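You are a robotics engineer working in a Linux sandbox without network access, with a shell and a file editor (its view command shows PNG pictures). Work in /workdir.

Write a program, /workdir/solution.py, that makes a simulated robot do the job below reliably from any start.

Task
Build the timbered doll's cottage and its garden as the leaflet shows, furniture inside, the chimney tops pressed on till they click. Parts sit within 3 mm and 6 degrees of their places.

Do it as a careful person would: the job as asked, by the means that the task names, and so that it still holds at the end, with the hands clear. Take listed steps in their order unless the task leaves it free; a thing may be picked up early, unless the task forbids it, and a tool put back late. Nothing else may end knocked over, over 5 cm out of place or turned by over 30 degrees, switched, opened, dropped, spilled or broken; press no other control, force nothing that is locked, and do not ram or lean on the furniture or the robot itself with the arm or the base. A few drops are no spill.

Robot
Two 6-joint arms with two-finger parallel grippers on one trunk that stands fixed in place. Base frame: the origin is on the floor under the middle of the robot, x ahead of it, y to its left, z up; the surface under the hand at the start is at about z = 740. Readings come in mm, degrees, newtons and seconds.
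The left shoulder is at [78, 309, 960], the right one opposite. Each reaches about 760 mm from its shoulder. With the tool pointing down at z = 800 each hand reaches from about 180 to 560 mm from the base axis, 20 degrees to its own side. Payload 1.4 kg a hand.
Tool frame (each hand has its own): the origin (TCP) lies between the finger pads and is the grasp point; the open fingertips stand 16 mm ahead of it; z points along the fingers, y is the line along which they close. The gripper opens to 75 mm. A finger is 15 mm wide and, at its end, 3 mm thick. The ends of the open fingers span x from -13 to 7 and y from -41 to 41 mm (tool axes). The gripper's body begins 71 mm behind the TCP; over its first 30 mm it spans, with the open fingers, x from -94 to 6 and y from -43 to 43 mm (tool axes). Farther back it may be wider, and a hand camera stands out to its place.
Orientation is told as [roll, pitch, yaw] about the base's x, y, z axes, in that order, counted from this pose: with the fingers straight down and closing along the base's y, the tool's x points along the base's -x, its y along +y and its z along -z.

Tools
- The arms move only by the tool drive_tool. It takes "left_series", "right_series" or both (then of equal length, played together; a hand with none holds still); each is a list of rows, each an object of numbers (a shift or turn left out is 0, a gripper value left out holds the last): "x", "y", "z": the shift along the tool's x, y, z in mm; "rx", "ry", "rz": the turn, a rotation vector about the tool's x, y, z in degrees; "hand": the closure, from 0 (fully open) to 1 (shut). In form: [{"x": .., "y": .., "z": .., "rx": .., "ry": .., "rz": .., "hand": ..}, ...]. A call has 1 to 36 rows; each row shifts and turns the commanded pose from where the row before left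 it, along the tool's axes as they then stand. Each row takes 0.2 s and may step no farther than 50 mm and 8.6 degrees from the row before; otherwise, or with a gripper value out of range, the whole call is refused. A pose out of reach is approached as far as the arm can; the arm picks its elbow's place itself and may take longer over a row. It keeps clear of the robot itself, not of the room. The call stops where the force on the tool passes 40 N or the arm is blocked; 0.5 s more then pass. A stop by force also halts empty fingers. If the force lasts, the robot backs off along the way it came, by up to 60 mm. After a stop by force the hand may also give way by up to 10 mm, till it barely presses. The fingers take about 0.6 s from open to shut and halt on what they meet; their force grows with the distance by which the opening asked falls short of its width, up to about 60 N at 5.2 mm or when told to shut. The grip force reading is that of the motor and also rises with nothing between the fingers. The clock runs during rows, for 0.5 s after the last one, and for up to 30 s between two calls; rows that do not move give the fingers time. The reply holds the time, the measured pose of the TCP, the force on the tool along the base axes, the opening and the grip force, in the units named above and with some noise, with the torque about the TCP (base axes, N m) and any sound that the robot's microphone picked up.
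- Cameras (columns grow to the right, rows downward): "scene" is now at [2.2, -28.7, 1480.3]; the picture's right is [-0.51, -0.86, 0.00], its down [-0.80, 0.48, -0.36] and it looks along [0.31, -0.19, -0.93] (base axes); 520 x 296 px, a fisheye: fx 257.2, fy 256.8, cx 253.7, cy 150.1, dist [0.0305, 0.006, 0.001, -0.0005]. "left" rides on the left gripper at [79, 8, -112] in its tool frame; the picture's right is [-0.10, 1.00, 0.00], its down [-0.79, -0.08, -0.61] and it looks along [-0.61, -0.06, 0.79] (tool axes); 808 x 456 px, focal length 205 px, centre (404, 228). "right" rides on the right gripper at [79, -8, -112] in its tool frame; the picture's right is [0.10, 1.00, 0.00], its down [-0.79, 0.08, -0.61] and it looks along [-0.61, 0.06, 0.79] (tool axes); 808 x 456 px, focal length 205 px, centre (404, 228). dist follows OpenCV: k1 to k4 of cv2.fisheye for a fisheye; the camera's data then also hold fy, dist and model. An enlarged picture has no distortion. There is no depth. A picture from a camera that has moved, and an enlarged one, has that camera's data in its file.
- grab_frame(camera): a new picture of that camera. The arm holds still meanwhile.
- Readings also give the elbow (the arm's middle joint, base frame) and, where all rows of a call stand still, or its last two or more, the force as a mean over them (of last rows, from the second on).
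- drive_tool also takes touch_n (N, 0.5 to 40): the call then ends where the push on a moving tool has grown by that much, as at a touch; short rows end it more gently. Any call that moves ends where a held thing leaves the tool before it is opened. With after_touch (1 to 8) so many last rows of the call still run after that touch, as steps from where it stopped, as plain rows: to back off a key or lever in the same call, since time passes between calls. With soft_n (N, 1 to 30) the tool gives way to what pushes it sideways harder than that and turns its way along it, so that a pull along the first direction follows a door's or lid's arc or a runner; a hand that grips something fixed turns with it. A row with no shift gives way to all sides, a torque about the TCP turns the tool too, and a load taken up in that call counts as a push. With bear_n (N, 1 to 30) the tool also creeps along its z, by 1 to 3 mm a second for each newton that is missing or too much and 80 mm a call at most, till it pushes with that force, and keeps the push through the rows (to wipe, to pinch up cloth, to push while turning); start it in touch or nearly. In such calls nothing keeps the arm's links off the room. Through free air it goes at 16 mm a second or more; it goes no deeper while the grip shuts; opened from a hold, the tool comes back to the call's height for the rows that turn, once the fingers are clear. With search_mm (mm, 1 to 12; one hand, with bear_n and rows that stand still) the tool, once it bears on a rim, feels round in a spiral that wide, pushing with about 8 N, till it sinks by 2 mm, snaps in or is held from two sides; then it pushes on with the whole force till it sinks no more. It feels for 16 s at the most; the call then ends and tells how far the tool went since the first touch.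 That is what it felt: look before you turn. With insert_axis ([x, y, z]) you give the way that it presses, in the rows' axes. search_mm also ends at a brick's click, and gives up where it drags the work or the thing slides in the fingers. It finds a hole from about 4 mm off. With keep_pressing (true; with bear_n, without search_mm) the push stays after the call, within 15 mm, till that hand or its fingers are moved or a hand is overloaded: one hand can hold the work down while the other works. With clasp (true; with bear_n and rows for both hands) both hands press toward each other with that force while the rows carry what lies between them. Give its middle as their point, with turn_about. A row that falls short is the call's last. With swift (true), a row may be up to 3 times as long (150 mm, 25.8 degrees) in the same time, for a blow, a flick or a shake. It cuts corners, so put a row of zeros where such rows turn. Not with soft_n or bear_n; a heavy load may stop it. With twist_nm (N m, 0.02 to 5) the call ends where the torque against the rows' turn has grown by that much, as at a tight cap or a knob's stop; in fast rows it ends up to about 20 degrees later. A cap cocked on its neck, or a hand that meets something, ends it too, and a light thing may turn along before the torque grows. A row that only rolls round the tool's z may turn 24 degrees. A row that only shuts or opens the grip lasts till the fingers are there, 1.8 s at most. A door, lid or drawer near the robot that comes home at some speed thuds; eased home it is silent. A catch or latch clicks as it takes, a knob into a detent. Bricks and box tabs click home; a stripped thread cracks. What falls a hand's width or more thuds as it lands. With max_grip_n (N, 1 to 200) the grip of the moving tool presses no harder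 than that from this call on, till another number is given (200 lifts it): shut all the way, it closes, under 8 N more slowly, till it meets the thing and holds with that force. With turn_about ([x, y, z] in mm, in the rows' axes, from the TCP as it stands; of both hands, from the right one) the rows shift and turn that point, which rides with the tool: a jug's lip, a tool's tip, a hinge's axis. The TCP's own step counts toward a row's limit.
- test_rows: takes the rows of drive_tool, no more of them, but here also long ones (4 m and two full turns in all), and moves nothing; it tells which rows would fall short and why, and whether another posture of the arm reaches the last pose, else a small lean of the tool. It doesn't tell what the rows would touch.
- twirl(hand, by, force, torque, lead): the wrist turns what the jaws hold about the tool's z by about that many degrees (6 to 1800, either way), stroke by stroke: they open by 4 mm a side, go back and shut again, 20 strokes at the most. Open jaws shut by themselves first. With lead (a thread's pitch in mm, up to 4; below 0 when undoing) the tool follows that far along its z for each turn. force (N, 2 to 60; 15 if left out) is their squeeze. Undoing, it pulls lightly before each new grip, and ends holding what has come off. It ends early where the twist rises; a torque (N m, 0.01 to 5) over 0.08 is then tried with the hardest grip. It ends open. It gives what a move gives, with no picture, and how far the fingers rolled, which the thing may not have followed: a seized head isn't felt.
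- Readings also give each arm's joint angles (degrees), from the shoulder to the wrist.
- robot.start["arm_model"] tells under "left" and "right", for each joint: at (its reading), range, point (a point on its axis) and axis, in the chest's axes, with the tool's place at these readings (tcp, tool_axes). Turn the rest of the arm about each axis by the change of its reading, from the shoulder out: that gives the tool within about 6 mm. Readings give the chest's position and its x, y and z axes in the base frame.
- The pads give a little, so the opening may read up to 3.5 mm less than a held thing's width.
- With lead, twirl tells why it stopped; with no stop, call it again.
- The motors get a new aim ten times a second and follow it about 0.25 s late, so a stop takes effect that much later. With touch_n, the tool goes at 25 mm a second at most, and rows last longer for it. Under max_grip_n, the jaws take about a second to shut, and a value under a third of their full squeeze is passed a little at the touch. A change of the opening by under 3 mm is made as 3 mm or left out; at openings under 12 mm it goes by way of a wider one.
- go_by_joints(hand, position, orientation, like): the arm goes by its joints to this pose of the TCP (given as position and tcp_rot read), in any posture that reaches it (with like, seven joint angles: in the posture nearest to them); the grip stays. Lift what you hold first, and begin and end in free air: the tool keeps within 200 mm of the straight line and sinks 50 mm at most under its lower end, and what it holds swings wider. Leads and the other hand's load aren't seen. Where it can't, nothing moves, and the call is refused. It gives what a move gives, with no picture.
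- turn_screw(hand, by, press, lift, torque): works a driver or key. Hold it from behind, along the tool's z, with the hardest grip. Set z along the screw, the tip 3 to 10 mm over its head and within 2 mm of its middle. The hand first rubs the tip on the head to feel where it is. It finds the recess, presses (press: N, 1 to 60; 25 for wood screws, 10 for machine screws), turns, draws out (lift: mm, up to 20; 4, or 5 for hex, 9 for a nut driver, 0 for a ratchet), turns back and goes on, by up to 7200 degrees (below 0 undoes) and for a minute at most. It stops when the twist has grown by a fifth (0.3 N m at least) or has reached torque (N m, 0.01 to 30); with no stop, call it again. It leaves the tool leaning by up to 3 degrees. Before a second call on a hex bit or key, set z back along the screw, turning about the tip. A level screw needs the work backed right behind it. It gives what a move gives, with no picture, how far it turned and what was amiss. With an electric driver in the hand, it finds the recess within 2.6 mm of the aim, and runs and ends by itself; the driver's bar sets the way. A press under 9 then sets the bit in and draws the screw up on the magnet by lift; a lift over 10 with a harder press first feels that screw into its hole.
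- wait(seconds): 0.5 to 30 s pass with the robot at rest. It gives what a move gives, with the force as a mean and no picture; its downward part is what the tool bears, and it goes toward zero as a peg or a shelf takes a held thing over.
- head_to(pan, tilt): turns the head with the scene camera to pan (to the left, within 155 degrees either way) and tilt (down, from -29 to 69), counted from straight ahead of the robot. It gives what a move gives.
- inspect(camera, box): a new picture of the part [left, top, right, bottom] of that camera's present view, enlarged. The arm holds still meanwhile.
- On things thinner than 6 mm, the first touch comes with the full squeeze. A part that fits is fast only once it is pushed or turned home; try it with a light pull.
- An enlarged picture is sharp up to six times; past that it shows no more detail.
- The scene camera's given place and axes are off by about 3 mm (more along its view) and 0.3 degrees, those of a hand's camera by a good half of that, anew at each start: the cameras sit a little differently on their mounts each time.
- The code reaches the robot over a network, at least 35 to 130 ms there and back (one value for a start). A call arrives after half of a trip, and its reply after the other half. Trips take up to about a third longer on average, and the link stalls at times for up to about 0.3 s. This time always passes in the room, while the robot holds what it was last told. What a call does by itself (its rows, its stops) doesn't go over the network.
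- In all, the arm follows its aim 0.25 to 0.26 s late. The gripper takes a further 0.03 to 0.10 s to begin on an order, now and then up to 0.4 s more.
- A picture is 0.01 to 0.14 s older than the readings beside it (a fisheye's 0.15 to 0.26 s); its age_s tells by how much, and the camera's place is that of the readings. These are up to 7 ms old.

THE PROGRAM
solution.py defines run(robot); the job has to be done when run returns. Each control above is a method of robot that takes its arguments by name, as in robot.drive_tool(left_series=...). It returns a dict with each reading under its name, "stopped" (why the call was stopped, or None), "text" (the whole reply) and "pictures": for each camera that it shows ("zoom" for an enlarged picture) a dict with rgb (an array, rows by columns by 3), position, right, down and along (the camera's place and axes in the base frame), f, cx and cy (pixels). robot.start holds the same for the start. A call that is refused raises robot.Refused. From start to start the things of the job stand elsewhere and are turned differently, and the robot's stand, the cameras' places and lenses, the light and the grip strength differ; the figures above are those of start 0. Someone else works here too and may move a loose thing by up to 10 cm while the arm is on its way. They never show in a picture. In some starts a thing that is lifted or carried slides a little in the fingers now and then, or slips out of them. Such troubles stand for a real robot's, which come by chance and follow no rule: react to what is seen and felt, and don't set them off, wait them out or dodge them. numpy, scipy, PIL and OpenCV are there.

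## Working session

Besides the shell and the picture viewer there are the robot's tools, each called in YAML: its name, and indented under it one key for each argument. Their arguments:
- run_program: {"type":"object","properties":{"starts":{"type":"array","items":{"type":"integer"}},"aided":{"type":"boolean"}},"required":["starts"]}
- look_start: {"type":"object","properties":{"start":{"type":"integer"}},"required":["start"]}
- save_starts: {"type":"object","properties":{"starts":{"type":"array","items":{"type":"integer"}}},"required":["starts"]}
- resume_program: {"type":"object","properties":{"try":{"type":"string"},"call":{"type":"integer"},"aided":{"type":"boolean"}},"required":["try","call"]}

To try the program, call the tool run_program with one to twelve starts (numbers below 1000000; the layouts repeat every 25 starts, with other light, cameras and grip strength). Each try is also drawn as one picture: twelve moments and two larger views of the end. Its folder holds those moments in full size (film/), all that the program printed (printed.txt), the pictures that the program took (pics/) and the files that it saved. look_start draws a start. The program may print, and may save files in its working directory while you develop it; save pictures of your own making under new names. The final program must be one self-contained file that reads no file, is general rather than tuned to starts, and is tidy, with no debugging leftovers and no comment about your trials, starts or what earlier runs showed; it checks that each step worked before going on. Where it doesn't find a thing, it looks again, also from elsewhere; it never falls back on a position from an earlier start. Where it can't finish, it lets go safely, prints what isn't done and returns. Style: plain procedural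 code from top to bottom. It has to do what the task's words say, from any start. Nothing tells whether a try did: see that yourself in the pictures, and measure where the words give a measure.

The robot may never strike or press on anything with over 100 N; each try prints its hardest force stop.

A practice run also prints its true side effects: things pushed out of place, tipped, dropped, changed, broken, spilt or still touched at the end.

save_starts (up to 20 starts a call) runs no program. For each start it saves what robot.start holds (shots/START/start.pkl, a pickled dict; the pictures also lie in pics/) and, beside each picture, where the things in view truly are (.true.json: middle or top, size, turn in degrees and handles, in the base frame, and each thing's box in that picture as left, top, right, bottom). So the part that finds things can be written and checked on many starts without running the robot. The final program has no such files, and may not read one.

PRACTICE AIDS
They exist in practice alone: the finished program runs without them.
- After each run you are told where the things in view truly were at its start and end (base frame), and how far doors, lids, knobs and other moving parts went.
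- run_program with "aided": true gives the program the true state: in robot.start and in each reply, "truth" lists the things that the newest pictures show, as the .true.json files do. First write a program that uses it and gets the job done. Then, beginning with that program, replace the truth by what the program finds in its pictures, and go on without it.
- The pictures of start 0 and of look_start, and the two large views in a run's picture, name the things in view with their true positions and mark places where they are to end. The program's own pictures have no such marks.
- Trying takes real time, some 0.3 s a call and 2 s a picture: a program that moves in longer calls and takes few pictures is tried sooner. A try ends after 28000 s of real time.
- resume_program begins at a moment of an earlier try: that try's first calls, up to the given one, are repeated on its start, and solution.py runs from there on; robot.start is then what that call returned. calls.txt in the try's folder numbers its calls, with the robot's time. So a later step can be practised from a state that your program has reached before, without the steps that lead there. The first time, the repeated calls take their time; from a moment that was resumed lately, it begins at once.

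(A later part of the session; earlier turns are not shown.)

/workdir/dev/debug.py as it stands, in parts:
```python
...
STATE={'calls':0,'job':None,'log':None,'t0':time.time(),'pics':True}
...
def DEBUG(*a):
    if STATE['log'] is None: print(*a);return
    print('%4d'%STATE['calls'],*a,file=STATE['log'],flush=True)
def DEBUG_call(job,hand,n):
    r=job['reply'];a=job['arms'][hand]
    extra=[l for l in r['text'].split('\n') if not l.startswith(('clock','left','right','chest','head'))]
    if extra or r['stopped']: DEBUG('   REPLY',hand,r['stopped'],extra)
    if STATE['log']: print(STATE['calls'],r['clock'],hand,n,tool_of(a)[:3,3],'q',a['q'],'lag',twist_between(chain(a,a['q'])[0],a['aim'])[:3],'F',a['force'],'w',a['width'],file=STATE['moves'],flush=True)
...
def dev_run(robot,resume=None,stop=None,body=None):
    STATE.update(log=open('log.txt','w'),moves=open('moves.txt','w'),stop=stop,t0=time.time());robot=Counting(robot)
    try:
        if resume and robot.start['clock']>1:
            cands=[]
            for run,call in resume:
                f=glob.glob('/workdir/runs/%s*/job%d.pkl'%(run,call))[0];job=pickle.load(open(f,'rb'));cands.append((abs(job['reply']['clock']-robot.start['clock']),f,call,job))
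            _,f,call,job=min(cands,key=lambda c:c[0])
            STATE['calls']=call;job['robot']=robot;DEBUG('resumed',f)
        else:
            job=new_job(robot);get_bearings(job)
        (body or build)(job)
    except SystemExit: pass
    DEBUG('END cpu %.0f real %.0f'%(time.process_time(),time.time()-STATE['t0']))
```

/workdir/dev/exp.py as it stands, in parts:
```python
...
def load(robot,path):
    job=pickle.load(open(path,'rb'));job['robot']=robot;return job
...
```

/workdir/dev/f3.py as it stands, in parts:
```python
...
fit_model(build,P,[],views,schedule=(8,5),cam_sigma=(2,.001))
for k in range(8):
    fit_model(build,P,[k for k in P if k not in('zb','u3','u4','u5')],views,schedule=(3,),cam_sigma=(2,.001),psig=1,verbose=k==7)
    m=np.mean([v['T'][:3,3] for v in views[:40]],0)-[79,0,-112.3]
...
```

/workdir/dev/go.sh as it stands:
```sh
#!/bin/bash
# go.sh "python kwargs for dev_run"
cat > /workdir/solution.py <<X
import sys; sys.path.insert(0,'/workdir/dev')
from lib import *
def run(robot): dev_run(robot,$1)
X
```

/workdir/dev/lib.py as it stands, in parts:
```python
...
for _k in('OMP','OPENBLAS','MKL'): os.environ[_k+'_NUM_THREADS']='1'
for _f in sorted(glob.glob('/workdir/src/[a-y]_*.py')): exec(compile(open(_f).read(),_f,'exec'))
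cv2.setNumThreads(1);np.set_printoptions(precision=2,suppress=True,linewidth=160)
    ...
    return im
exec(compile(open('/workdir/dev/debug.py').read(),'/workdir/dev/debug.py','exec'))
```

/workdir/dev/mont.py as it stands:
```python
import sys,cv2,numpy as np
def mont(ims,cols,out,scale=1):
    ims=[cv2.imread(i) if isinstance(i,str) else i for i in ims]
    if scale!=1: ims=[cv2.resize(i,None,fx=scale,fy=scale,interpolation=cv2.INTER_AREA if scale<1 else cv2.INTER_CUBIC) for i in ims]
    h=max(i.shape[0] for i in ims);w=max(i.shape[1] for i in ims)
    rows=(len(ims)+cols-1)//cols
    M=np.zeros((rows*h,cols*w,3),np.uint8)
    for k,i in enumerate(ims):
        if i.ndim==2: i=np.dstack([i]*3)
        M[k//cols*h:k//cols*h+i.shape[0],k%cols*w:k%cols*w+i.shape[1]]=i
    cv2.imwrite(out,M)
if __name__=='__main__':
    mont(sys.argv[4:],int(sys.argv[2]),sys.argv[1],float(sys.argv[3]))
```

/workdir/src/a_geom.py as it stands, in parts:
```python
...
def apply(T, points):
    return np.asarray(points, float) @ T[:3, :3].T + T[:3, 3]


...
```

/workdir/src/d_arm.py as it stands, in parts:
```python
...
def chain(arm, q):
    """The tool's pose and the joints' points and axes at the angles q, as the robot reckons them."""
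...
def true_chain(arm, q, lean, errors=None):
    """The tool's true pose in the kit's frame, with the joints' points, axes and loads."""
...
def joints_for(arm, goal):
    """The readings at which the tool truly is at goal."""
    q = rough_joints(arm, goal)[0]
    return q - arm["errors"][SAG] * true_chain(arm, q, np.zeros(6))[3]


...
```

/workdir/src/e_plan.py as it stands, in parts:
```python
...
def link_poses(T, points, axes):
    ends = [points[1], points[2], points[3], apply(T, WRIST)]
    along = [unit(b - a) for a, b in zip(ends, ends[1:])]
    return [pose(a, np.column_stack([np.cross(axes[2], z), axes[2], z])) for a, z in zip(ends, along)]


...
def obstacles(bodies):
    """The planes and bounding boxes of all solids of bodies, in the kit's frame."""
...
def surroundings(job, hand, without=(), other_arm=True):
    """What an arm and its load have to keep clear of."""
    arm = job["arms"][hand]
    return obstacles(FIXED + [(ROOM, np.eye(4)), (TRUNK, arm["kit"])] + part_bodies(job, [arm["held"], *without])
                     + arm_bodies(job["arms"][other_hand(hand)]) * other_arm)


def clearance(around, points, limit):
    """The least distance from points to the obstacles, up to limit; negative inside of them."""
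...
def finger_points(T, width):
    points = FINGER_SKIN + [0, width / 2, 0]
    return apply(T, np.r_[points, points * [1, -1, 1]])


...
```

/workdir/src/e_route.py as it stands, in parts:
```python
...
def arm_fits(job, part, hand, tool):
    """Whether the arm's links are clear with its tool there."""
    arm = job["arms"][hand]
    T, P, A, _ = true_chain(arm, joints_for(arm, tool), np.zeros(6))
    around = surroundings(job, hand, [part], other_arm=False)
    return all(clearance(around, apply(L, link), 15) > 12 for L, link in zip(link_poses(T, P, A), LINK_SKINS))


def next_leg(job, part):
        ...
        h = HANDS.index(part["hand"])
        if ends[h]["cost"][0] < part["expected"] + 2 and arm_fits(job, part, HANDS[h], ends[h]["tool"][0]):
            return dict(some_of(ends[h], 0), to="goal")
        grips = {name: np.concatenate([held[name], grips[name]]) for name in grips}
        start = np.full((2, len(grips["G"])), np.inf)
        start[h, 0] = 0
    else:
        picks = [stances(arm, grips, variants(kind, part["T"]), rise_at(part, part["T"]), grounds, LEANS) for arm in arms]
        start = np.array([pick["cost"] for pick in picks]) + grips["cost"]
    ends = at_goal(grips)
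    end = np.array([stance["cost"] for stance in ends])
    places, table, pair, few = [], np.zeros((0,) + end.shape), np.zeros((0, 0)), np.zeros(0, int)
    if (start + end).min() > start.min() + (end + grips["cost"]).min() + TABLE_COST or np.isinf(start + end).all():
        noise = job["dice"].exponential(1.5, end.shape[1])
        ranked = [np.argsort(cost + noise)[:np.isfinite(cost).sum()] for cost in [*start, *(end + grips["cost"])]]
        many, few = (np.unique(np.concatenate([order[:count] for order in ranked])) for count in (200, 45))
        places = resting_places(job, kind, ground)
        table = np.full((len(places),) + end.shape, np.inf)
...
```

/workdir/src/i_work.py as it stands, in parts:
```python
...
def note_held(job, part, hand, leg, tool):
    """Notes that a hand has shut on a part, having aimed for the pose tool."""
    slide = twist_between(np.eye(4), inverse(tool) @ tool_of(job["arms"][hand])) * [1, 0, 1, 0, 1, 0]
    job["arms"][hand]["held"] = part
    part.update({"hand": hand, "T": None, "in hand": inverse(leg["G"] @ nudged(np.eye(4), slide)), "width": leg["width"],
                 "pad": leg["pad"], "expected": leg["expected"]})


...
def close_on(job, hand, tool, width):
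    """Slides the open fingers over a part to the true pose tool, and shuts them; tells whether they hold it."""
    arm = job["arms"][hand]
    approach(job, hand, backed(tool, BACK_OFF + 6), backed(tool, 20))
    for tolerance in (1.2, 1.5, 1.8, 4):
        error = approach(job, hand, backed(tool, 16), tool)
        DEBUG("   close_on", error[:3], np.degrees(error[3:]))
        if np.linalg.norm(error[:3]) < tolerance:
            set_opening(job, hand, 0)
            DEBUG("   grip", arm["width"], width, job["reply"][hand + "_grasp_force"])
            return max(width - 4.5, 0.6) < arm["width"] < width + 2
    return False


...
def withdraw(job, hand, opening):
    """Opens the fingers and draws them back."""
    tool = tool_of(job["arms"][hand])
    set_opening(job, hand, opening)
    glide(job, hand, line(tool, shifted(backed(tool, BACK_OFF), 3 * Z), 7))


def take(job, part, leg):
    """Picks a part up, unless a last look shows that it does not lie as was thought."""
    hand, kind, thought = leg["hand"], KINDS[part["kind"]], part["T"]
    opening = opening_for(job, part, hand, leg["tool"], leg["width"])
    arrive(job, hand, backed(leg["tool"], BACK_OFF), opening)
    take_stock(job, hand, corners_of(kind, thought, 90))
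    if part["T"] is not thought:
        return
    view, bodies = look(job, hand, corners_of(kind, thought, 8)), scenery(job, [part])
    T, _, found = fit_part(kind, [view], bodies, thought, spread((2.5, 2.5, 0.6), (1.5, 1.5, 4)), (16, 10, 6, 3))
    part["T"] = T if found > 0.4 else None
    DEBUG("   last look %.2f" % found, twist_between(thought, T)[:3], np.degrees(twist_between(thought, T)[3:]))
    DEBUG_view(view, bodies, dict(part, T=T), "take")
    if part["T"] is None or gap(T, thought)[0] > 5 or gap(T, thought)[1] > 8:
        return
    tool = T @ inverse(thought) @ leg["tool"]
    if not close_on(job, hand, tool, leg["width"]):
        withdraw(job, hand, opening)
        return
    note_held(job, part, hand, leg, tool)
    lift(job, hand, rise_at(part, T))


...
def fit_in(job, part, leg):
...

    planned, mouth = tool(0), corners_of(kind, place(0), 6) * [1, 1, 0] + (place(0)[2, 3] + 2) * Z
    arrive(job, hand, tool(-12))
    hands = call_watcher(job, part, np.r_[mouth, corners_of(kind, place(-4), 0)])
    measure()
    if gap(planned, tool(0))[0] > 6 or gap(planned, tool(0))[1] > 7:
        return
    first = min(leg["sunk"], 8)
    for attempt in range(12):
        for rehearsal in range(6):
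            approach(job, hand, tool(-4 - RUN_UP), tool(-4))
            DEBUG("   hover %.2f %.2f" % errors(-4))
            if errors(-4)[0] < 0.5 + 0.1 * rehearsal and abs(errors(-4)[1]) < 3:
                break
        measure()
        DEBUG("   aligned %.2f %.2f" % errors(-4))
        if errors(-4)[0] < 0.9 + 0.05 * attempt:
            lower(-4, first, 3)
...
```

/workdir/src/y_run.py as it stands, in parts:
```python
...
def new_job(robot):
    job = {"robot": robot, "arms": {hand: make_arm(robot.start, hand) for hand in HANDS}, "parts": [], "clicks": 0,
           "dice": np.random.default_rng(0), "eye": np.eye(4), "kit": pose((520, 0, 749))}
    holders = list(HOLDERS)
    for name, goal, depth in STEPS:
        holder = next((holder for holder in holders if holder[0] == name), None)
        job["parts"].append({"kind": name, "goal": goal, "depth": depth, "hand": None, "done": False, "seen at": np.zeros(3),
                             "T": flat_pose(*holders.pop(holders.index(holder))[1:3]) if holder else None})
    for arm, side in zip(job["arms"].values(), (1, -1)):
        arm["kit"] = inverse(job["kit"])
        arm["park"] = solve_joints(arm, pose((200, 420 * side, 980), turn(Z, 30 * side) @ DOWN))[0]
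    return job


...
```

```bash
cd /workdir; cat > dev/t.py <<'E'
from lib import *
import re
out=pickle.load(open('/workdir/runs/032_start5/out.pkl','rb'))
rows=[]
for T,q,cl,t in out:
    m=re.search(r"row 7: ([^;]*); short by ([\d.]+)",t)
    rows.append((cl,m.group(1) if m else 'ok' if 'every' in t else 'other',float(m.group(2)) if m else 0,T,t))
import collections
print(collections.Counter(r[1] for r in rows))
C=np.array([r[0] for r in rows]);bad=np.array(['body' in r[1] for r in rows])
for lo in range(-5,45,5):
    k=(C[:,0]>=lo)&(C[:,0]<lo+5)&(C[:,1:].min(1)>40);print('palm',lo,k.sum(),bad[k].sum(),end=' | ')
    k=(C[:,1]>=lo)&(C[:,1]<lo+5)&(C[:,[0,2,3,4]].min(1)>C[:,1]);print('finger',lo,k.sum(),bad[k].sum(),end=' | ')
    k=(C[:,4]>=lo)&(C[:,4]<lo+5)&(C[:,:4].min(1)>C[:,4]);print('wrist',lo,k.sum(),bad[k].sum())
trunk=obstacles([(TRUNK,np.eye(4))])
for r,b in zip(rows,bad):
    if b and min(r[0])>15 or (not b and r[1]=='ok' and min(r[0])<3):
        T=r[3];p=apply(T,PALM_SKIN);d=np.maximum(p[:,0]-160,p[:,2]-895);i=d.argmin()
        print(b,np.round(r[0]),r[2],T[:3,3].round(),PALM_SKIN[i].round(),p[i].round())
print([r[4] for r in rows if r[1]=='other'][:3])
E
python3 dev/t.py | cut -c1-300 | head -70
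```

```text
Counter({'ok': 466, "the arm would meet the robot's body": 26, 'other': 8})
palm -5 11 0 | finger -5 39 12 | wrist -5 2 0
palm 0 8 0 | finger 0 34 7 | wrist 0 2 1
palm 5 10 0 | finger 5 31 3 | wrist 5 0 0
palm 10 17 0 | finger 10 29 2 | wrist 10 1 0
palm 15 13 0 | finger 15 31 0 | wrist 15 2 0
palm 20 8 0 | finger 20 26 0 | wrist 20 2 0
palm 25 14 0 | finger 25 24 0 | wrist 25 0 0
palm 30 17 0 | finger 30 31 0 | wrist 30 1 0
palm 35 19 0 | finger 35 30 0 | wrist 35 1 0
palm 40 13 0 | finger 40 29 0 | wrist 40 0 0
False [-3. 49. 80. 80. 71.] 0 [ 278. -251.  799.] [ 102.  -23. -135.] [ 154. -181.  892.]
False [-5. 19. 80. 80. 80.] 0 [ 199. -294.  836.] [ 102.   23. -102.] [ 137. -173.  890.]
False [ 2.  7. 80. 80. 80.] 0 [ 199. -215.  807.] [ 102.   23. -102.] [ 156. -322.  897.]
False [ 5. -1. 80. 47. 36.] 0 [ 253. -154.  883.] [-29.  44. -84.] [ 165. -109.  896.]
False [16.  2. 80. 80. 56.] 0 [224.   2. 865.] [  7. -44. -61.] [176. -47. 896.]
False [ 2. 80. 80. 73. 80.] 0 [306.  34. 770.] [ 102.  -23. -135.] [162. -12. 849.]
False [49.  2. 42. 24. 51.] 0 [186.  70. 894.] [-96.  44. -61.] [ 92.  19. 954.]
False [32. -0. 80. 80. 80.] 0 [ 208. -136.  882.] [  7. -44. -61.] [ 151. -158.  927.]
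False [-1.  6. 80. 47. 35.] 0 [ 223. -128.  758.] [ 102.  -23. -102.] [159. -62. 872.]
False [59. -4. 80. 80. 80.] 0 [ 196. -153.  894.] [-96. -44. -61.] [ 198. -261.  949.]
False [17.  1. 71. 27.  3.] 0 [243. -81. 751.] [-96.  44. -84.] [177.  33. 779.]
False [ 0. 53. 80. 80. 80.] 0 [ 239. -218.  763.] [ 102.   23. -102.] [ 160. -302.  854.]
False [16.  1. 80. 49. 49.] 0 [ 244. -136.  793.] [-96.  44. -61.] [ 176. -158.  893.]
False [ 2. 49. 80. 80. 80.] 0 [ 229. -262.  789.] [ 102.  -23. -102.] [ 158. -331.  897.]
False [ 2.  8. 80. 80. 67.] 0 [ 245. -378.  834.] [ 102.  -23. -102.] [ 162. -275.  895.]
False [-1. 80. 80. 80. 80.] 0 [ 254. -208.  789.] [ 102.   23. -102.] [ 159. -297.  856.]
False [53. -1. 80. 80. 80.] 0 [ 202. -254.  888.] [-84. -13. -61.] [ 199. -341.  946.]
False [35. -4. 80. 80. 80.] 0 [ 193. -427.  786.] [  75.   23. -102.] [ 190. -416.  914.]
False [46. -3. 80. 80. 80.] 0 [ 201. -430.  893.] [-96.  44. -61.] [ 138. -534.  882.]
False [-4. 59. 80. 80. 73.] 0 [ 244. -360.  795.] [ 102.  -23. -135.] [ 120. -470.  838.]
False [13. -2. 80. 80. 80.] 0 [ 260. -114.  871.] [-96.  44. -61.] [150. -75. 908.]
False [ 2. 24. 33. 30. 77.] 0 [ 223. -469.  889.] [ 102.  -23. -102.] [ 156. -339.  897.]
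False [61. -1. 42. 80. 80.] 0 [187.   4. 754.] [ 102.  -23. -102.] [221.  40. 892.]
False [13.  1. 80. 80. 70.] 0 [ 214. -170.  830.] [  7.  44. -61.] [ 173. -140.  886.]
False [12. -2. 80. 80. 80.] 0 [ 213. -109.  828.] [-96.  37. -63.] [171. -28. 906.]
False [ 7. -4. 26. 28. 18.] 0 [246.  26. 879.] [-11.  44. -84.] [165.  71. 900.]
False [-0. 35. 80. 80. 80.] 0 [ 224. -398.  878.] [ 102.  -23. -102.] [  91. -459.  870.]
False [-1. 74. 80. 80. 80.] 0 [ 245. -327.  801.] [ 102.  -23. -102.] [ 137. -359.  894.]
False [ 2. 54. 80. 80. 62.] 0 [223.  31. 797.] [ 102.  -23. -102.] [119.   5. 897.]
False [64. -3. 80. 80. 80.] 0 [ 200. -334.  890.] [  7.  15. -61.] [ 203. -360.  948.]
False [11.  1. 80. 80. 80.] 0 [ 252. -128.  853.] [-96.  44. -61.] [149. -88. 906.]
False [43. 57. 80.  0.  4.] 0 [ 325. -145.  758.] [ -44.   31. -175.] [ 203. -226.  868.]
False [65. -5. 80. 80. 80.] 0 [ 179. -325.  890.] [  7.  15. -61.] [ 207. -299.  940.]
False [ 2. 80. 80. 80. 80.] 0 [316.  61. 805.] [ 102.  -23. -135.] [162.  51. 878.]
False [39.  1. 80. 80. 80.] 0 [ 192. -319.  889.] [  7.  15. -61.] [ 198. -274.  932.]
False [ 3. 11. 80. 80. 50.] 0 [ 190. -150.  790.] [  70.  -23. -102.] [ 134. -184.  898.]
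False [ 1. 44. 80. 53. 47.] 0 [ 280. -391.  818.] [ 102.   23. -102.] [ 150. -421.  877.]
False [22.  2. 80. 80. 80.] 0 [ 218. -465.  860.] [-96. -44. -61.] [ 108. -481.  910.]
False [-4. 76. 80. 80. 80.] 0 [279.  70. 758.] [ 102.   23. -135.] [156.  19. 865.]
False [-0. -2. 49. 50. 70.] 0 [195. 109. 837.] [ 102.  -23. -102.] [ 81.  37. 895.]
False [30. -1. 76. 80. 80.] 0 [ 180. -133.  780.] [  86.  -23. -102.] [ 182. -137.  915.]
False [54. -1. 80. 77. 80.] 0 [205. -94. 893.] [-96. -44. -61.] [203.  16. 947.]
False [65.  1. 80. 80. 80.] 0 [ 174. -451.  873.] [  7. -37. -63.] [ 173. -520.  896.]
False [-5. 71. 80. 80. 80.] 0 [ 257. -178.  776.] [ 102.   23. -102.] [ 155. -194.  880.]
False [63.  2. 80. 80. 80.] 0 [175. -96. 887.] [  7.  15. -61.] [ 199. -107.  945.]
False [-1. -2. 80. 55. 44.] 0 [ 269. -126.  874.] [-96.  44. -84.] [159. -48. 882.]
False [15. -2. 80. 80. 64.] 0 [ 221. -427.  858.] [  7. -44. -84.] [ 175. -357.  904.]
False [-2. 15. 80. 38. 38.] 0 [ 217. -458.  774.] [  75.   23. -102.] [ 129. -433.  864.]
False [-2. 62. 71. 71. 45.] 0 [294. 129. 778.] [ 102.  -23. -135.] [158. 193. 859.]
False [28. -2. 20. 19. 52.] 0 [217.  52. 895.] [  7.  44. -61.] [147.  61. 923.]
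False [23.  1. 80. 80. 65.] 0 [220. -68. 880.] [-22.  44. -61.] [ 171. -117.  916.]
False [12. 30. 80. -4.  4.] 0 [312.  -4. 766.] [ -59.   27. -175.] [172. -36. 886.]
False [-4. -0. 56. 53. 58.] 0 [226.  17. 828.] [ 102.   23. -102.] [ 99. -15. 891.]
False [-1. 54. 80. 80. 80.] 0 [253.  57. 784.] [ 102.  -23. -102.] [159.  95. 889.]
False [-2. 79. 80. 80. 80.] 0 [ 253. -216.  756.] [ 102.   23. -102.] [ 158. -255.  859.]
False [49. -1. 80. 80. 80.] 0 [197.  49. 891.] [-35. -28. -61.] [200. -13. 935.]
False [19.  0. 80. 80. 68.] 0 [ 220. -450.  884.] [  7.  44. -61.] [ 168. -403.  912.]
False [22. -3. 80. 80. 80.] 0 [ 230. -355.  847.] [-72. -28. -61.] [ 180. -406.  915.]
False [11. 55. 29. 26. -2.] 0 [308. 148. 835.] [ -44.   31. -152.] [171. 211. 894.]
```

```bash
cd /workdir && python3 - <<'E'
import re
p='src/e_route.py';s=open(p).read()
s=s.replace('''    """Whether the arm's links are clear with its tool there."""
    arm = job["arms"][hand]
    T, P, A, _ = true_chain(arm, joints_for(arm, tool), np.zeros(6))
    around = surroundings(job, hand, [part], other_arm=False)
    return all(clearance(around, apply(L, link), 15) > 12 for L, link in zip(link_poses(T, P, A), LINK_SKINS))
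''','''    """Whether the arm's links are clear with its tool there, and the robot will let its hand so near to itself."""
    arm = job["arms"][hand]
    q = joints_for(arm, tool)
    T, P, A, _ = true_chain(arm, q, np.zeros(6))
    around = surroundings(job, hand, [part], other_arm=False)
    return (all(clearance(around, apply(L, link), 15) > 12 for L, link in zip(link_poses(T, P, A), LINK_SKINS))
            and clearance(obstacles([(TRUNK, np.eye(4))]), finger_points(chain(arm, q)[0], FULL_OPENING), 25) > 20)


def bad_luck(part, hand, tools):
    """What speaks against tool poses that are like those which have been tried before."""
    cost = np.zeros(len(tools))
    for tried_hand, tried in part["tried"]:
        unlike = np.linalg.norm(tools[:, :3, 3] - tried[:3, 3], axis=1) / 15 + np.linalg.norm(tools[:, :3, :3] - tried[:3, :3], axis=(1, 2))
        cost += 1.5 * np.clip(1 - unlike, 0, 1) * (tried_hand == hand)
    return cost
''')
s=s.replace('''        start = np.array([pick["cost"] for pick in picks]) + grips["cost"]
''','''        start = np.array([pick["cost"] + bad_luck(part, hand, pick["tool"]) for hand, pick in zip(HANDS, picks)]) + grips["cost"]
''')
open(p,'w').write(s)
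p='src/i_work.py';s=open(p).read()
s=s.replace('''    if not close_on(job, hand, tool, leg["width"]):
        withdraw(job, hand, opening)
        return
    note_held(job, part, hand, leg, tool)
''','''    part["tried"].append((hand, tool))
    if not close_on(job, hand, tool, leg["width"]):
        withdraw(job, hand, opening)
        return
    note_held(job, part, hand, leg, tool)
''')
s=s.replace('''        if np.linalg.norm(error[:3]) < tolerance:
''','''        if "out of reach" in job["reply"]["text"]:
            break
        if np.linalg.norm(error[:3]) < tolerance:
''')
open(p,'w').write(s)
p='src/y_run.py';s=open(p).read()
s=s.replace('''"done": False, "seen at": np.zeros(3),
                             "T": flat_pose''','''"done": False, "seen at": np.zeros(3),
                             "tried": [], "T": flat_pose''')
s=s.replace("range(12):\n        try","range(8):\n        try")
open(p,'w').write(s)
p='dev/debug.py';s=open(p).read()
s=s.replace("""if not l.startswith(('clock','left','right','chest','head'))]""","""if not l.startswith(('clock','left_','right_','chest','head','left joints','right joints'))]""")
s=s.replace("""            STATE['calls']=call;""","""            for part in job['parts']: part.setdefault('tried',[])
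            STATE['calls']=call;""")
open(p,'w').write(s)
E
cat > dev/build.py <<'E'
import glob,re,ast
text=''.join(open(f).read().rstrip('\n')+'\n'+('' if i else '') for i,f in enumerate(sorted(glob.glob('/workdir/src/[a-y]_*.py'))))
lines=[l for l in text.split('\n') if not re.match(r'\s*DEBUG\w*\(',l)]
text='\n'.join(lines)
text=re.sub(r'\n+(# -{70,}\n# [A-Z])',r'\n\n\n\1',text)
assert 'DEBUG' not in text
ast.parse(text)
open('/workdir/solution.py','w').write(text)
print(len(text.split('\n')),'lines')
E
python3 dev/build.py; dev/go.sh ""
```

```text
2212 lines
```

run_program:
  starts: [5,13,1,0]

```text
start 5: the program ran to its end; ended at 1094 s after 566 calls; force stops 0; side effects: none; picture: runs/033_start5/film.png
truly, at the start (base frame, mm): long wall panel middle [478.0, 152.0, 778.0], turned -90.0 degrees; red door panel middle [426.0, 240.0, 778.0], turned -90.0 degrees; side wall panel middle [374.0, 120.0, 778.0], turned -90.0 degrees; window panel middle [374.0, 240.0, 778.0], turned -90.0 degrees; side wall panel middle [426.0, 120.0, 778.0], turned -90.0 degrees; window panel middle [322.0, 102.0, 778.0], turned -90.0 degrees; brick fireplace middle [425.0, 192.0, 772.0], turned -99.0 degrees; stair flight middle [463.0, 276.0, 773.0], turned -37.0 degrees; loft floor middle [233.0, 110.0, 763.0], turned 76.0 degrees; gable panel middle [318.0, -295.0, 774.0], turned -90.0 degrees; gable panel middle [370.0, -295.0, 774.0], turned -90.0 degrees; attic cot middle [387.0, -447.0, 757.0], turned 106.0 degrees; slate roof middle [450.0, -330.0, 788.0], turned -90.0 degrees; chimney stack middle [271.0, -416.0, 764.0], turned -54.0 degrees; picket fence middle [288.0, -25.0, 763.0], turned -90.0 degrees; picket fence middle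 [288.0, -135.0, 763.0], turned -90.0 degrees
truly, at the end (base frame, mm): red door panel middle [404.0, -80.0, 792.0], turned -90.0 degrees; side wall panel middle [444.0, -150.0, 792.0], turned 180.0 degrees; window panel middle [404.0, -125.0, 792.0], turned -90.0 degrees; window panel middle [404.0, -35.0, 792.0], turned -90.0 degrees; loft floor middle [444.0, -80.0, 835.0], turned -90.0 degrees; gable panel middle [444.0, -149.0, 851.0], turned 180.0 degrees; slate roof middle [444.0, -80.0, 860.0], turned -90.0 degrees; chimney stack middle [444.0, -127.0, 906.0], turned -90.0 degrees; picket fence middle [288.0, -25.0, 763.0], turned -90.0 degrees; picket fence middle [288.0, -135.0, 763.0], turned -90.0 degrees; tiny apple tree middle [280.0, -333.0, 760.0], turned 8.0 degrees; rain butt middle [262.0, -261.0, 761.0], turned -99.0 degrees; chimney top middle [267.0, -291.0, 755.0], turned 117.0 degrees; brown project board middle [350.0, -80.0, 751.0], turned -90.0 degrees; cottage base middle [416.0, -80.0, 787.0], turned -90.0 degrees
Not done: pot, pot, barrel, tree, fence, fence

start 13: the program ran to its end; ended at 789 s after 410 calls; force stops 0; side effects: none; picture: runs/033_start13/film.png
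truly, at the start (base frame, mm): long wall panel middle [528.0, 202.0, 778.0], turned -90.0 degrees; red door panel middle [476.0, 290.0, 778.0], turned -90.0 degrees; side wall panel middle [424.0, 170.0, 778.0], turned -90.0 degrees; window panel middle [424.0, 290.0, 778.0], turned -90.0 degrees; side wall panel middle [476.0, 170.0, 778.0], turned -90.0 degrees; window panel middle [372.0, 152.0, 778.0], turned -90.0 degrees; brick fireplace middle [262.0, 95.0, 772.0], turned 0.0 degrees; stair flight middle [386.0, 380.0, 769.0], turned 55.0 degrees; loft floor middle [274.0, 311.0, 763.0], turned 83.0 degrees; gable panel middle [368.0, -245.0, 774.0], turned -90.0 degrees; gable panel middle [420.0, -245.0, 774.0], turned -90.0 degrees; attic cot middle [339.0, -317.0, 757.0], turned -169.0 degrees; slate roof middle [466.0, -398.0, 788.0], turned 101.0 degrees; chimney stack middle [333.0, -213.0, 764.0], turned -83.0 degrees; picket fence middle [338.0, 25.0, 763.0], turned -90.0 degrees; picket fence middle [338.0, -85.0, 763.0], turned -90.0 degrees
truly, at the end (base frame, mm): long wall panel middle [534.0, -30.0, 792.0], turned -90.0 degrees; red door panel middle [454.0, -30.0, 792.0], turned -91.0 degrees; side wall panel middle [494.0, -100.0, 792.0], turned 180.0 degrees; window panel middle [454.0, -74.0, 792.0], turned 90.0 degrees; side wall panel middle [494.0, 40.0, 792.0], turned 0.0 degrees; window panel middle [454.0, 15.0, 792.0], turned -90.0 degrees; brick fireplace middle [494.0, -71.0, 786.0], turned -90.0 degrees; stair flight middle [508.0, -2.0, 787.0], turned -90.0 degrees; loft floor middle [274.0, 311.0, 763.0], turned 83.0 degrees; gable panel middle [368.0, -245.0, 774.0], turned -90.0 degrees; gable panel middle [420.0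, -245.0, 774.0], turned -90.0 degrees; attic cot middle [339.0, -317.0, 757.0], turned -169.0 degrees; slate roof middle [466.0, -398.0, 788.0], turned 101.0 degrees; chimney stack middle [333.0, -213.0, 764.0], turned -83.0 degrees; picket fence middle [338.0, 25.0, 763.0], turned -90.0 degrees; picket fence middle [338.0, -85.0, 763.0], turned -90.0 degrees
Not done: loft, cot, gable, gable, roof, chimney, pot, pot, barrel, tree, fence, fence

start 1: the program ran to its end; ended at 405 s after 206 calls; force stops 6, the hardest at 40 N; side effects: cottage back is still touched; picture: runs/033_start1/film.png
truly, at the start (base frame, mm): long wall panel middle [578.0, 302.0, 778.0], turned -90.0 degrees; red door panel middle [526.0, 390.0, 778.0], turned -90.0 degrees; side wall panel middle [474.0, 270.0, 778.0], turned -90.0 degrees; window panel middle [474.0, 390.0, 778.0], turned -90.0 degrees; side wall panel middle [526.0, 270.0, 778.0], turned -90.0 degrees; window panel middle [422.0, 252.0, 778.0], turned -90.0 degrees; brick fireplace middle [540.0, 441.0, 772.0], turned 38.0 degrees; stair flight middle [419.0, 437.0, 773.0], turned 165.0 degrees; loft floor middle [342.0, 305.0, 763.0], turned -90.0 degrees; gable panel middle [418.0, -145.0, 774.0], turned -90.0 degrees; gable panel middle [470.0, -145.0, 774.0], turned -90.0 degrees; attic cot middle [292.0, -301.0, 757.0], turned 88.0 degrees; slate roof middle [538.0, -316.0, 783.0], turned -147.0 degrees; chimney stack middle [371.0, -84.0, 764.0], turned -34.0 degrees; picket fence middle [388.0, 125.0, 763.0], turned -90.0 degrees; picket fence middle [388.0, 15.0, 763.0], turned -90.0 degrees
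truly, at the end (base frame, mm): long wall panel middle [213.0, 404.0, 960.0], turned 27.0 degrees; red door panel middle [526.0, 390.0, 778.0], turned -90.0 degrees; side wall panel middle [474.0, 270.0, 778.0], turned -90.0 degrees; window panel middle [474.0, 390.0, 778.0], turned -90.0 degrees; side wall panel middle [526.0, 270.0, 778.0], turned -90.0 degrees; window panel middle [422.0, 252.0, 778.0], turned -90.0 degrees; brick fireplace middle [546.0, 29.0, 786.0], turned 89.0 degrees; stair flight middle [563.0, 97.0, 787.0], turned -91.0 degrees; loft floor middle [342.0, 305.0, 763.0], turned -90.0 degrees; gable panel middle [418.0, -145.0, 774.0], turned -90.0 degrees; gable panel middle [470.0, -145.0, 774.0], turned -90.0 degrees; attic cot middle [292.0, -301.0, 757.0], turned 88.0 degrees; slate roof middle [538.0, -316.0, 783.0], turned -147.0 degrees; chimney stack middle [371.0, -84.0, 764.0], turned -34.0 degrees; picket fence middle [388.0, 125.0, 763.0], turned -90.0 degrees; picket fence middle [388.0, 15.0, 763.0], turned -90.0 degrees
long wall: the left arm was stopped: stopped in row 6 (left hand): the force on the tool passed its limit at 40 N (the readings are from after the stop); the commanded pose is now the measured one
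long wall: the left arm was stopped: stopped in row 5 (left hand): the force on the tool passed its limit at 40 N (the readings are from after the stop); the commanded pose is now the measured one
long wall: the left arm was stopped: stopped in row 6 (left hand): the force on the tool passed its limit at 40 N (the readings are from after the stop); the commanded pose is now the measured one
long wall: the left arm was stopped: stopped in row 4 (left hand): the force on the tool passed its limit at 40 N (the readings are from after the stop); the commanded pose is now the measured one
long wall: the left arm was stopped: stopped in row 5 (left hand): the force on the tool passed its limit at 40 N (the readings are from after the stop); the commanded pose is now the measured one
long wall: the left arm was stopped: stopped in row 5 (left hand): the force on the tool passed its limit at 40 N (the readings are from after the stop); the commanded pose is now the measured one
Not done: long wall, side wall, side wall, door, window, window, loft, cot, gable, gable, roof, chimney, pot, pot, barrel, tree, fence, fence

start 0: the program ran to its end; ended at 601 s after 272 calls; force stops 0; side effects: none; picture: runs/033_start0/film.png
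truly, at the start (base frame, mm): long wall panel middle [628.0, 152.0, 778.0], turned -90.0 degrees; red door panel middle [576.0, 240.0, 778.0], turned -90.0 degrees; side wall panel middle [524.0, 120.0, 778.0], turned -90.0 degrees; window panel middle [524.0, 240.0, 778.0], turned -90.0 degrees; side wall panel middle [576.0, 120.0, 778.0], turned -90.0 degrees; window panel middle [472.0, 102.0, 778.0], turned -90.0 degrees; brick fireplace middle [514.0, 304.0, 772.0], turned -99.0 degrees; stair flight middle [404.0, 326.0, 764.0], turned 161.0 degrees; loft floor middle [392.0, 155.0, 763.0], turned -90.0 degrees; gable panel middle [468.0, -295.0, 774.0], turned -90.0 degrees; gable panel middle [520.0, -295.0, 774.0], turned -90.0 degrees; attic cot middle [331.0, -411.0, 755.0], turned -20.0 degrees; slate roof middle [600.0, -330.0, 788.0], turned -90.0 degrees; chimney stack middle [390.0, -439.0, 764.0], turned 139.0 degrees; picket fence middle [438.0, -25.0, 763.0], turned -90.0 degrees; picket fence middle [438.0, -135.0, 763.0], turned -90.0 degrees
truly, at the end (base frame, mm): long wall panel middle [628.0, -78.0, 843.0], turned -90.0 degrees; red door panel middle [573.0, 241.0, 778.0], turned -90.0 degrees; side wall panel middle [521.0, 121.0, 778.0], turned -90.0 degrees; window panel middle [521.0, 241.0, 778.0], turned -90.0 degrees; side wall panel middle [573.0, 121.0, 778.0], turned -90.0 degrees; window panel middle [469.0, 103.0, 778.0], turned -90.0 degrees; brick fireplace middle [593.0, -120.0, 786.0], turned 92.0 degrees; stair flight middle [607.0, -50.0, 787.0], turned -89.0 degrees; loft floor middle [389.0, 155.0, 763.0], turned -90.0 degrees; gable panel middle [467.0, -294.0, 774.0], turned -90.0 degrees; gable panel middle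 [519.0, -294.0, 774.0], turned -90.0 degrees; attic cot middle [331.0, -411.0, 755.0], turned -20.0 degrees; slate roof middle [599.0, -329.0, 788.0], turned -90.0 degrees; chimney stack middle [390.0, -439.0, 764.0], turned 140.0 degrees; picket fence middle [436.0, -25.0, 763.0], turned -90.0 degrees; picket fence middle [436.0, -135.0, 763.0], turned -90.0 degrees
long wall: no clear way for the right arm
long wall: no clear way for the right arm
long wall: no clear way for the right arm
long wall: no clear way for the right arm
Not done: long wall, side wall, side wall, door, window, window, loft, cot, gable, gable, roof, chimney, pot, pot, barrel, tree, fence, fence
```

```bash
cd /workdir; grep -h END runs/033*/log.txt; awk '/SAVED window/{c++} c>=2' runs/033_start5/log.txt | cut -c1-170 | grep -v "hover\|close_on\|SAVED held" | head -190
```

```text
 272 END cpu 136 real 442
 206 END cpu 85 real 314
 410 END cpu 117 real 575
 566 END cpu 167 real 788
 353 SAVED window clock 688 real 520 cpu 114
 353 loft take right w5.0 tilt 30 lean 0 total 2.9 at [-212.  190.   -1.] then goal tilt 30 lean 0 cost 0.3 sunk 4
 358    last look 0.04 [ 0.27  0.1  -0.09] [-0.58  0.11  1.7 ]
 362    patch 17353 [-184.77  222.95    0.  ]
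 363        loft 20574 19495 q 1.34 shown 1.00 found 0.92 [-181.71  232.95   -0.04] [-0. -0.  1.]
 363        loft 20574 17180 q 1.16 shown 1.00 found 0.78 [-181.8   232.96   -0.06] [ 0. -0.  1.]
 363    found loft [-181.71  232.95   -0.04] [-0. -0.  1.] 166
 363 loft take right w5.0 tilt 20 lean 0 total 1.4 at [-182.  233.   -0.] then goal tilt 20 lean 0 cost 0.2 sunk 4
 369    last look 0.88 [ 0.46 -0.32  0.18] [-0.01  0.08 -0.1 ]
 373    grip 4.2 5.0 52.1
 374 loft goal  tilt 20 lean 0 cost 0.1 sunk 4
 382    held 0.80 ['0.74', '0.71'] [ 0.07  0.26 -0.29] [-0.27 -0.14 -0.05] sd [0.15 0.15 0.15]
 390    held 0.80 ['0.79', '0.73'] [ 0.13 -0.25  0.57] [ 0.02 -0.04 -0.1 ] sd [0.16 0.15 0.15]
 390    aligned 1.76 2.01
 396    held 0.80 ['0.78', '0.75'] [ 0.01 -0.06  0.04] [0.01 0.02 0.  ] sd [0.16 0.15 0.15]
 396    aligned 0.60 0.23
 397    lowered to 4 errors 0.28 0.01 [ 0.2 -0.1  5.4]
 399    held 0.85 ['0.81', '0.80'] [ 0.27 -0.11  0.48] [-0.16 -0.11 -0.05] sd [0.16 0.15 0.16]
 399    entered 0.63 0.48
 404    placed 0.85 off 0.63 angle 0.12 [0.47 0.26 0.34]
 405 SAVED loft clock 803 real 589 cpu 130
 405 cot take right w20.0 tilt 1 lean 0 total 2.2 at [ -57. -367.   -0.] then goal tilt 0 lean 0 cost 0.5 sunk 3
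 409    last look 0.73 [ 0.84 -0.23 -0.14] [-0.26 -0.02  0.04]
 412    grip 18.9 20.0 51.8
 413 cot goal  tilt 0 lean 0 cost 0.5 sunk 3
 422    held 0.45 ['1.00', '0.90'] [-0.35  0.37 -0.32] [ 0.48 -0.76 -0.64] sd [0.2  0.14 0.18]
 422    bearer 0.63 [0.59 0.22 0.14] [ 0.09  0.03 -0.02]
 429    searched in hand 0.32 -> 0.30
 429    held 0.32 ['0.83', '0.80'] [0.74 0.07 0.08] [-0.01 -0.57 -0.1 ] sd [0.21 0.16 0.21]
 429    bearer 0.81 [0.74 0.14 0.14] [ 0.11 -0.    0.  ]
 429    aligned 0.20 -0.53
 430    lowered to 3 errors 1.36 -0.34 [1.4 0.9 5.1]
 432    held 0.40 ['0.00', '0.92'] [-0.22 -0.39  0.23] [-0.47  1.12  0.48] sd [0.22 0.16 0.2 ]
 432    bearer 0.63 [0.79 0.16 0.19] [ 0.14 -0.01 -0.06]
 432    entered 1.03 0.13
 437    placed 0.50 off 1.19 angle 1.83 [1.61 1.02 0.13]
 438 SAVED cot clock 867 real 632 cpu 138
 438 gable take right w4.0 tilt 10 lean 0 total 0.5 at [-126. -215.    0.] then goal tilt 10 lean 0 cost 0.0 sunk 8
 442    last look 0.80 [ 0.26 -0.25  0.14] [ 0.01 -0.17 -0.28]
 446    grip 3.2 4 52.1
 447 gable goal  tilt 10 lean 0 cost 0.0 sunk 8
 456    held 0.74 ['0.95', '0.76'] [-0.57 -0.3  -1.25] [-0.13 -0.01 -0.19] sd [0.17 0.24 0.2 ]
 456    bearer 0.73 [0.64 0.08 0.18] [-0.05 -0.06 -0.04]
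 460    held 0.75 ['0.96', '0.78'] [ 0.07  0.12 -0.15] [-0.04 -0.01  0.06] sd [0.16 0.26 0.21]
 460    bearer 0.77 [ 0.56 -0.16  0.14] [-0.08 -0.1  -0.01]
 460    aligned 0.15 -2.41
 461    lowered to 8 errors 1.14 -1.02 [-2.9 -3.1  1.8]
 463    held 0.90 ['0.93', '0.74'] [0.33 0.12 1.28] [-0.15 -0.15 -0.06] sd [0.17 0.32 0.24]
 463    bearer 0.76 [0.42 0.01 0.14] [-0.08 -0.12  0.02]
 463    entered 0.75 0.21
 468    placed 0.87 off 0.62 angle 0.19 [ 0.06 -0.16  0.54]
 469 SAVED gable clock 926 real 672 cpu 145
 469 gable take right w4.0 tilt 0 lean 0 total 0.5 at [ -74. -215.    0.] then goal tilt 0 lean 0 cost 0.0 sunk 8
 473    last look 0.80 [ 0.15 -0.19  0.14] [ 0.09 -0.11 -0.1 ]
 476    grip 3.2 4 51.9
 477 gable goal  tilt 0 lean 0 cost 0.0 sunk 8
 484    held 0.80 ['0.80', '1.00'] [-0.52  0.01 -0.4 ] [0.02 0.02 0.05] sd [0.16 0.22 0.19]
 484    bearer 0.76 [ 0.53 -0.    0.16] [-0.12 -0.07 -0.03]
 487    held 0.82 ['0.79', '1.00'] [ 0.04 -0.05 -0.08] [-0.11  0.01 -0.06] sd [0.16 0.29 0.21]
 487    bearer 0.79 [0.52 0.02 0.1 ] [-0.14 -0.05 -0.03]
 487    aligned 0.32 0.21
 488    lowered to 8 errors 0.16 -0.73 [ 0.4 -0.4  4.8]
 490    held 0.86 ['0.92', '1.00'] [ 0.17 -0.19  0.79] [-0.11 -0.04 -0.11] sd [0.16 0.28 0.23]
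 490    bearer 0.74 [ 0.4  -0.14 -0.12] [-0.17 -0.05 -0.09]
 490    entered 0.50 0.23
 495    placed 0.75 off 0.55 angle 0.10 [0.65 0.05 0.46]
 496 SAVED gable clock 965 real 699 cpu 151
 496 roof take right w8.0 tilt 10 lean 0 total 0.8 at [   6. -250.   -0.] then goal tilt 10 lean 0 cost 0.0 sunk 6
 500    last look 0.69 [-0.26  0.02  0.26] [0.14 0.2  0.19]
 504    grip 7.0 8.0 52.1
 505 roof goal  tilt 10 lean 0 cost 0.0 sunk 6
 513    held 0.64 ['0.79', '0.82'] [-0.32  0.04 -0.34] [ 0.04  0.24 -0.04] sd [0.15 0.15 0.19]
 513    bearer 0.53 [ 0.56 -0.18 -0.03] [-0.04  0.   -0.14]
 517    held 0.66 ['0.79', '0.82'] [0.31 0.03 0.01] [ 0.04 -0.06  0.04] sd [0.15 0.15 0.19]
 517    bearer 0.53 [ 0.55 -0.25 -0.05] [ 0.01  0.02 -0.15]
 517    aligned 0.70 1.53
 518    lowered to 6 errors 0.76 -0.18 [-1.6 -0.7  2.7]
 520    held 0.74 ['0.80', '0.81'] [0.1  0.05 0.98] [ 0.07  0.05 -0.05] sd [0.15 0.14 0.19]
 520    bearer 0.57 [ 0.52 -0.52 -0.37] [ 0.07  0.02 -0.15]
 520    entered 0.38 1.15
 525    placed 0.72 off 1.10 angle 0.14 [ 0.26 -0.41  0.7 ]
 526 SAVED roof clock 1024 real 740 cpu 161
 526 chimney take right w22.0 tilt 20 lean 0 total 1.0 at [-174. -336.   -0.] then goal tilt 20 lean 0 cost 0.3 sunk 8.6
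 530    last look 0.85 [-0.26  0.12 -0.21] [ 0.33  0.72 -0.05]
 535    grip 21.1 22 51.8
 536 chimney goal  tilt 20 lean 0 cost 0.3 sunk 8.6
 543    held 0.65 ['0.81', '0.00'] [ 0.21  0.22 -0.39] [ 0.05 -0.14  0.1 ] sd [0.4  0.16 0.19]
 543    bearer 0.69 [ 0.4  -0.42  0.81] [-0.18 -0.11 -0.18]
 548    held 0.82 ['0.95', '0.00'] [0.05 0.18 0.53] [-0.03 -0.32 -0.02] sd [0.38 0.15 0.22]
 548    bearer 0.58 [ 0.2  -0.76  0.71] [-0.4   0.04 -0.11]
 548    aligned 0.80 -0.39
 549    lowered to 8 errors 0.84 -1.42 [0.6 0.2 4.1]
 551    held 0.71 ['1.00', '0.00'] [0.13 0.57 0.28] [ 0.16 -0.35 -0.06] sd [0.44 0.18 0.28]
 551    bearer 0.65 [ 0.08 -1.05  0.3 ] [-0.08 -0.05 -0.34]
 551    entered 1.07 -0.43
 552    lowered to 8.6 errors 1.36 -0.08 [-0.2  0.8  4.6]
 553    pushed 8 errors 0.52 -1.44 [1.5 0.5 9.7] 0
 554    pushed 13 errors 0.61 -2.92 [ 0.1  0.5 13.1] 0
 555    pushed 18 errors 0.94 -4.17 [-0.6  1.3 18.2] 0
 556    pushed 23 errors 3.16 -6.59 [-1.7 -0.1 23. ] 0
 557    pushed 28 errors 4.78 -11.33 [ 0.7  0.  26. ] 0
 558    pushed 33 errors 5.15 -12.95 [-0.4 -0.4 30. ] 0
 563    placed 0.76 off 1.94 angle 0.66 [-0.4   0.94  0.75]
 564 SAVED chimney clock 1081 real 784 cpu 166
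 564 pot NO LEG
 566 END cpu 167 real 788
```

```bash
cd /workdir && ls v | head -80; ls runs/033_start5/film
```

```text
a.png
b.png
b1.png
b2.png
s0.png
s2.png
s8.png
00_0s.png
01_33s.png
02_73s.png
03_119s.png
04_177s.png
05_249s.png
06_387s.png
07_549s.png
08_714s.png
09_839s.png
10_981s.png
11_1094s.png
```

View /workdir/runs/033_start5/film.png

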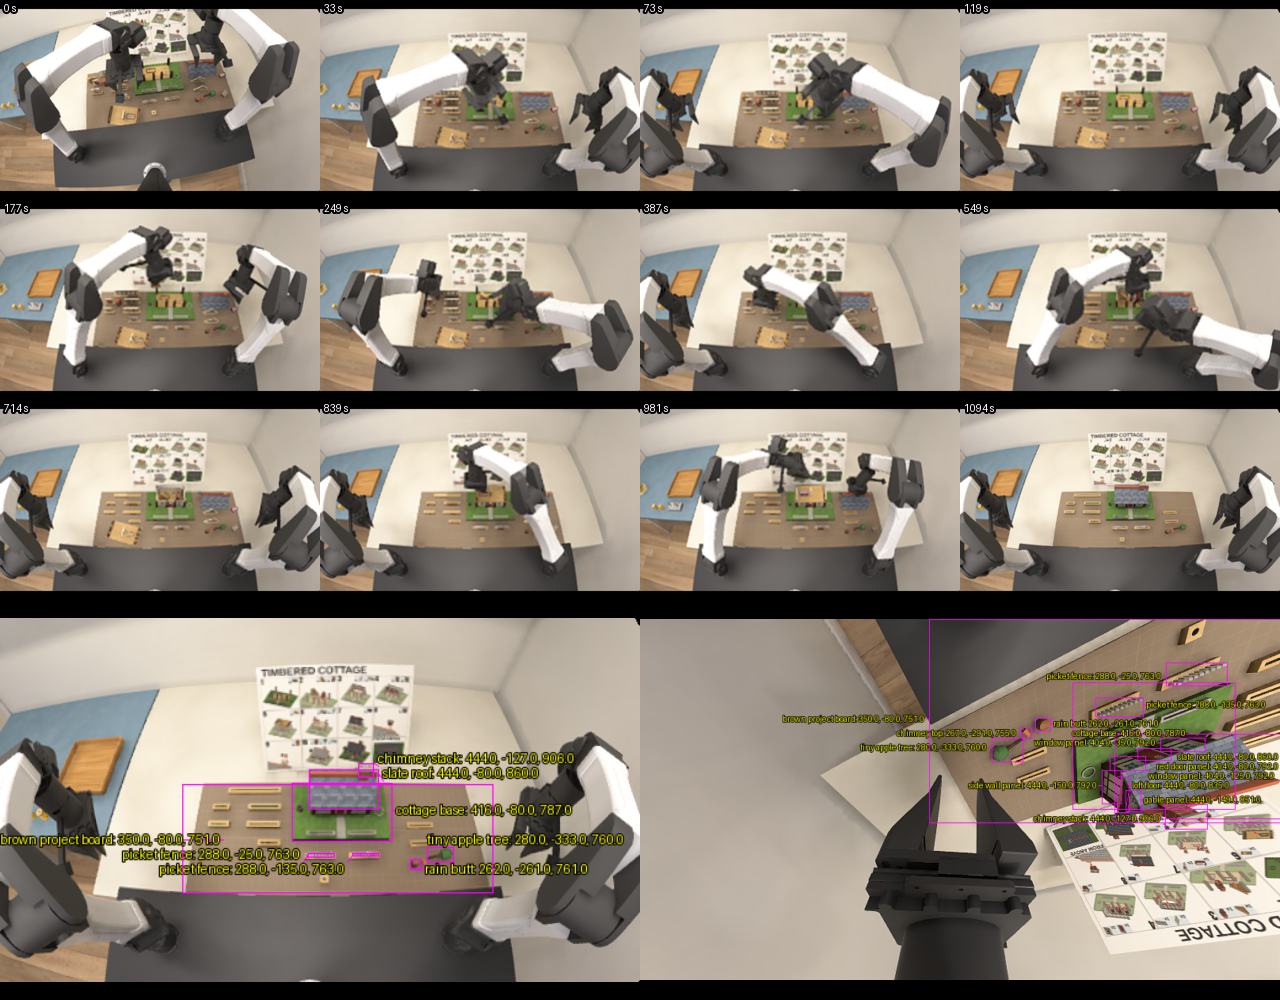

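```bash
cd /workdir && for r in 002 003 004 005; do ls runs/${r}*/pics | grep png | tr '\n' ' '; echo; done; cat dev/mont.py
```

```text
000_left.png 000_right.png 000_scene.png 
000_left.png 000_right.png 000_scene.png 002_scene.png 004_zoom.png 005_zoom.png 006_zoom.png 007_zoom.png 008_zoom.png 009_zoom.png 010_zoom.png 011_zoom.png 012_zoom.png 
000_left.png 000_right.png 000_scene.png 
000_left.png 000_right.png 000_scene.png 004_scene.png 005_zoom.png 006_zoom.png 007_zoom.png 008_zoom.png 009_zoom.png 010_zoom.png 011_zoom.png 012_zoom.png 013_zoom.png 
import sys,cv2,numpy as np
def mont(ims,cols,out,scale=1):
    ims=[cv2.imread(i) if isinstance(i,str) else i for i in ims]
    if scale!=1: ims=[cv2.resize(i,None,fx=scale,fy=scale,interpolation=cv2.INTER_AREA if scale<1 else cv2.INTER_CUBIC) for i in ims]
    h=max(i.shape[0] for i in ims);w=max(i.shape[1] for i in ims)
    rows=(len(ims)+cols-1)//cols
    M=np.zeros((rows*h,cols*w,3),np.uint8)
    for k,i in enumerate(ims):
        if i.ndim==2: i=np.dstack([i]*3)
        M[k//cols*h:k//cols*h+i.shape[0],k%cols*w:k%cols*w+i.shape[1]]=i
    cv2.imwrite(out,M)
if __name__=='__main__':
    mont(sys.argv[4:],int(sys.argv[2]),sys.argv[1],float(sys.argv[3]))
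```

```bash
cd /workdir && python3 dev/mont.py v/a.png 3 0.7 runs/005_start1/pics/*_zoom.png; ls runs/006_start0/pics runs/007_start5/pics | tr '\n' ' '
```

```text
runs/006_start0/pics: 000_left.json 000_left.png 000_right.json 000_right.png 000_scene.json 000_scene.png 004_scene.json 004_scene.png 005_zoom.json 005_zoom.png 006_zoom.json 006_zoom.png 007_zoom.json 007_zoom.png 008_zoom.json 008_zoom.png 009_zoom.json 009_zoom.png 010_zoom.json 010_zoom.png  runs/007_start5/pics: 000_left.json 000_left.png 000_right.json 000_right.png 000_scene.json 000_scene.png 
```

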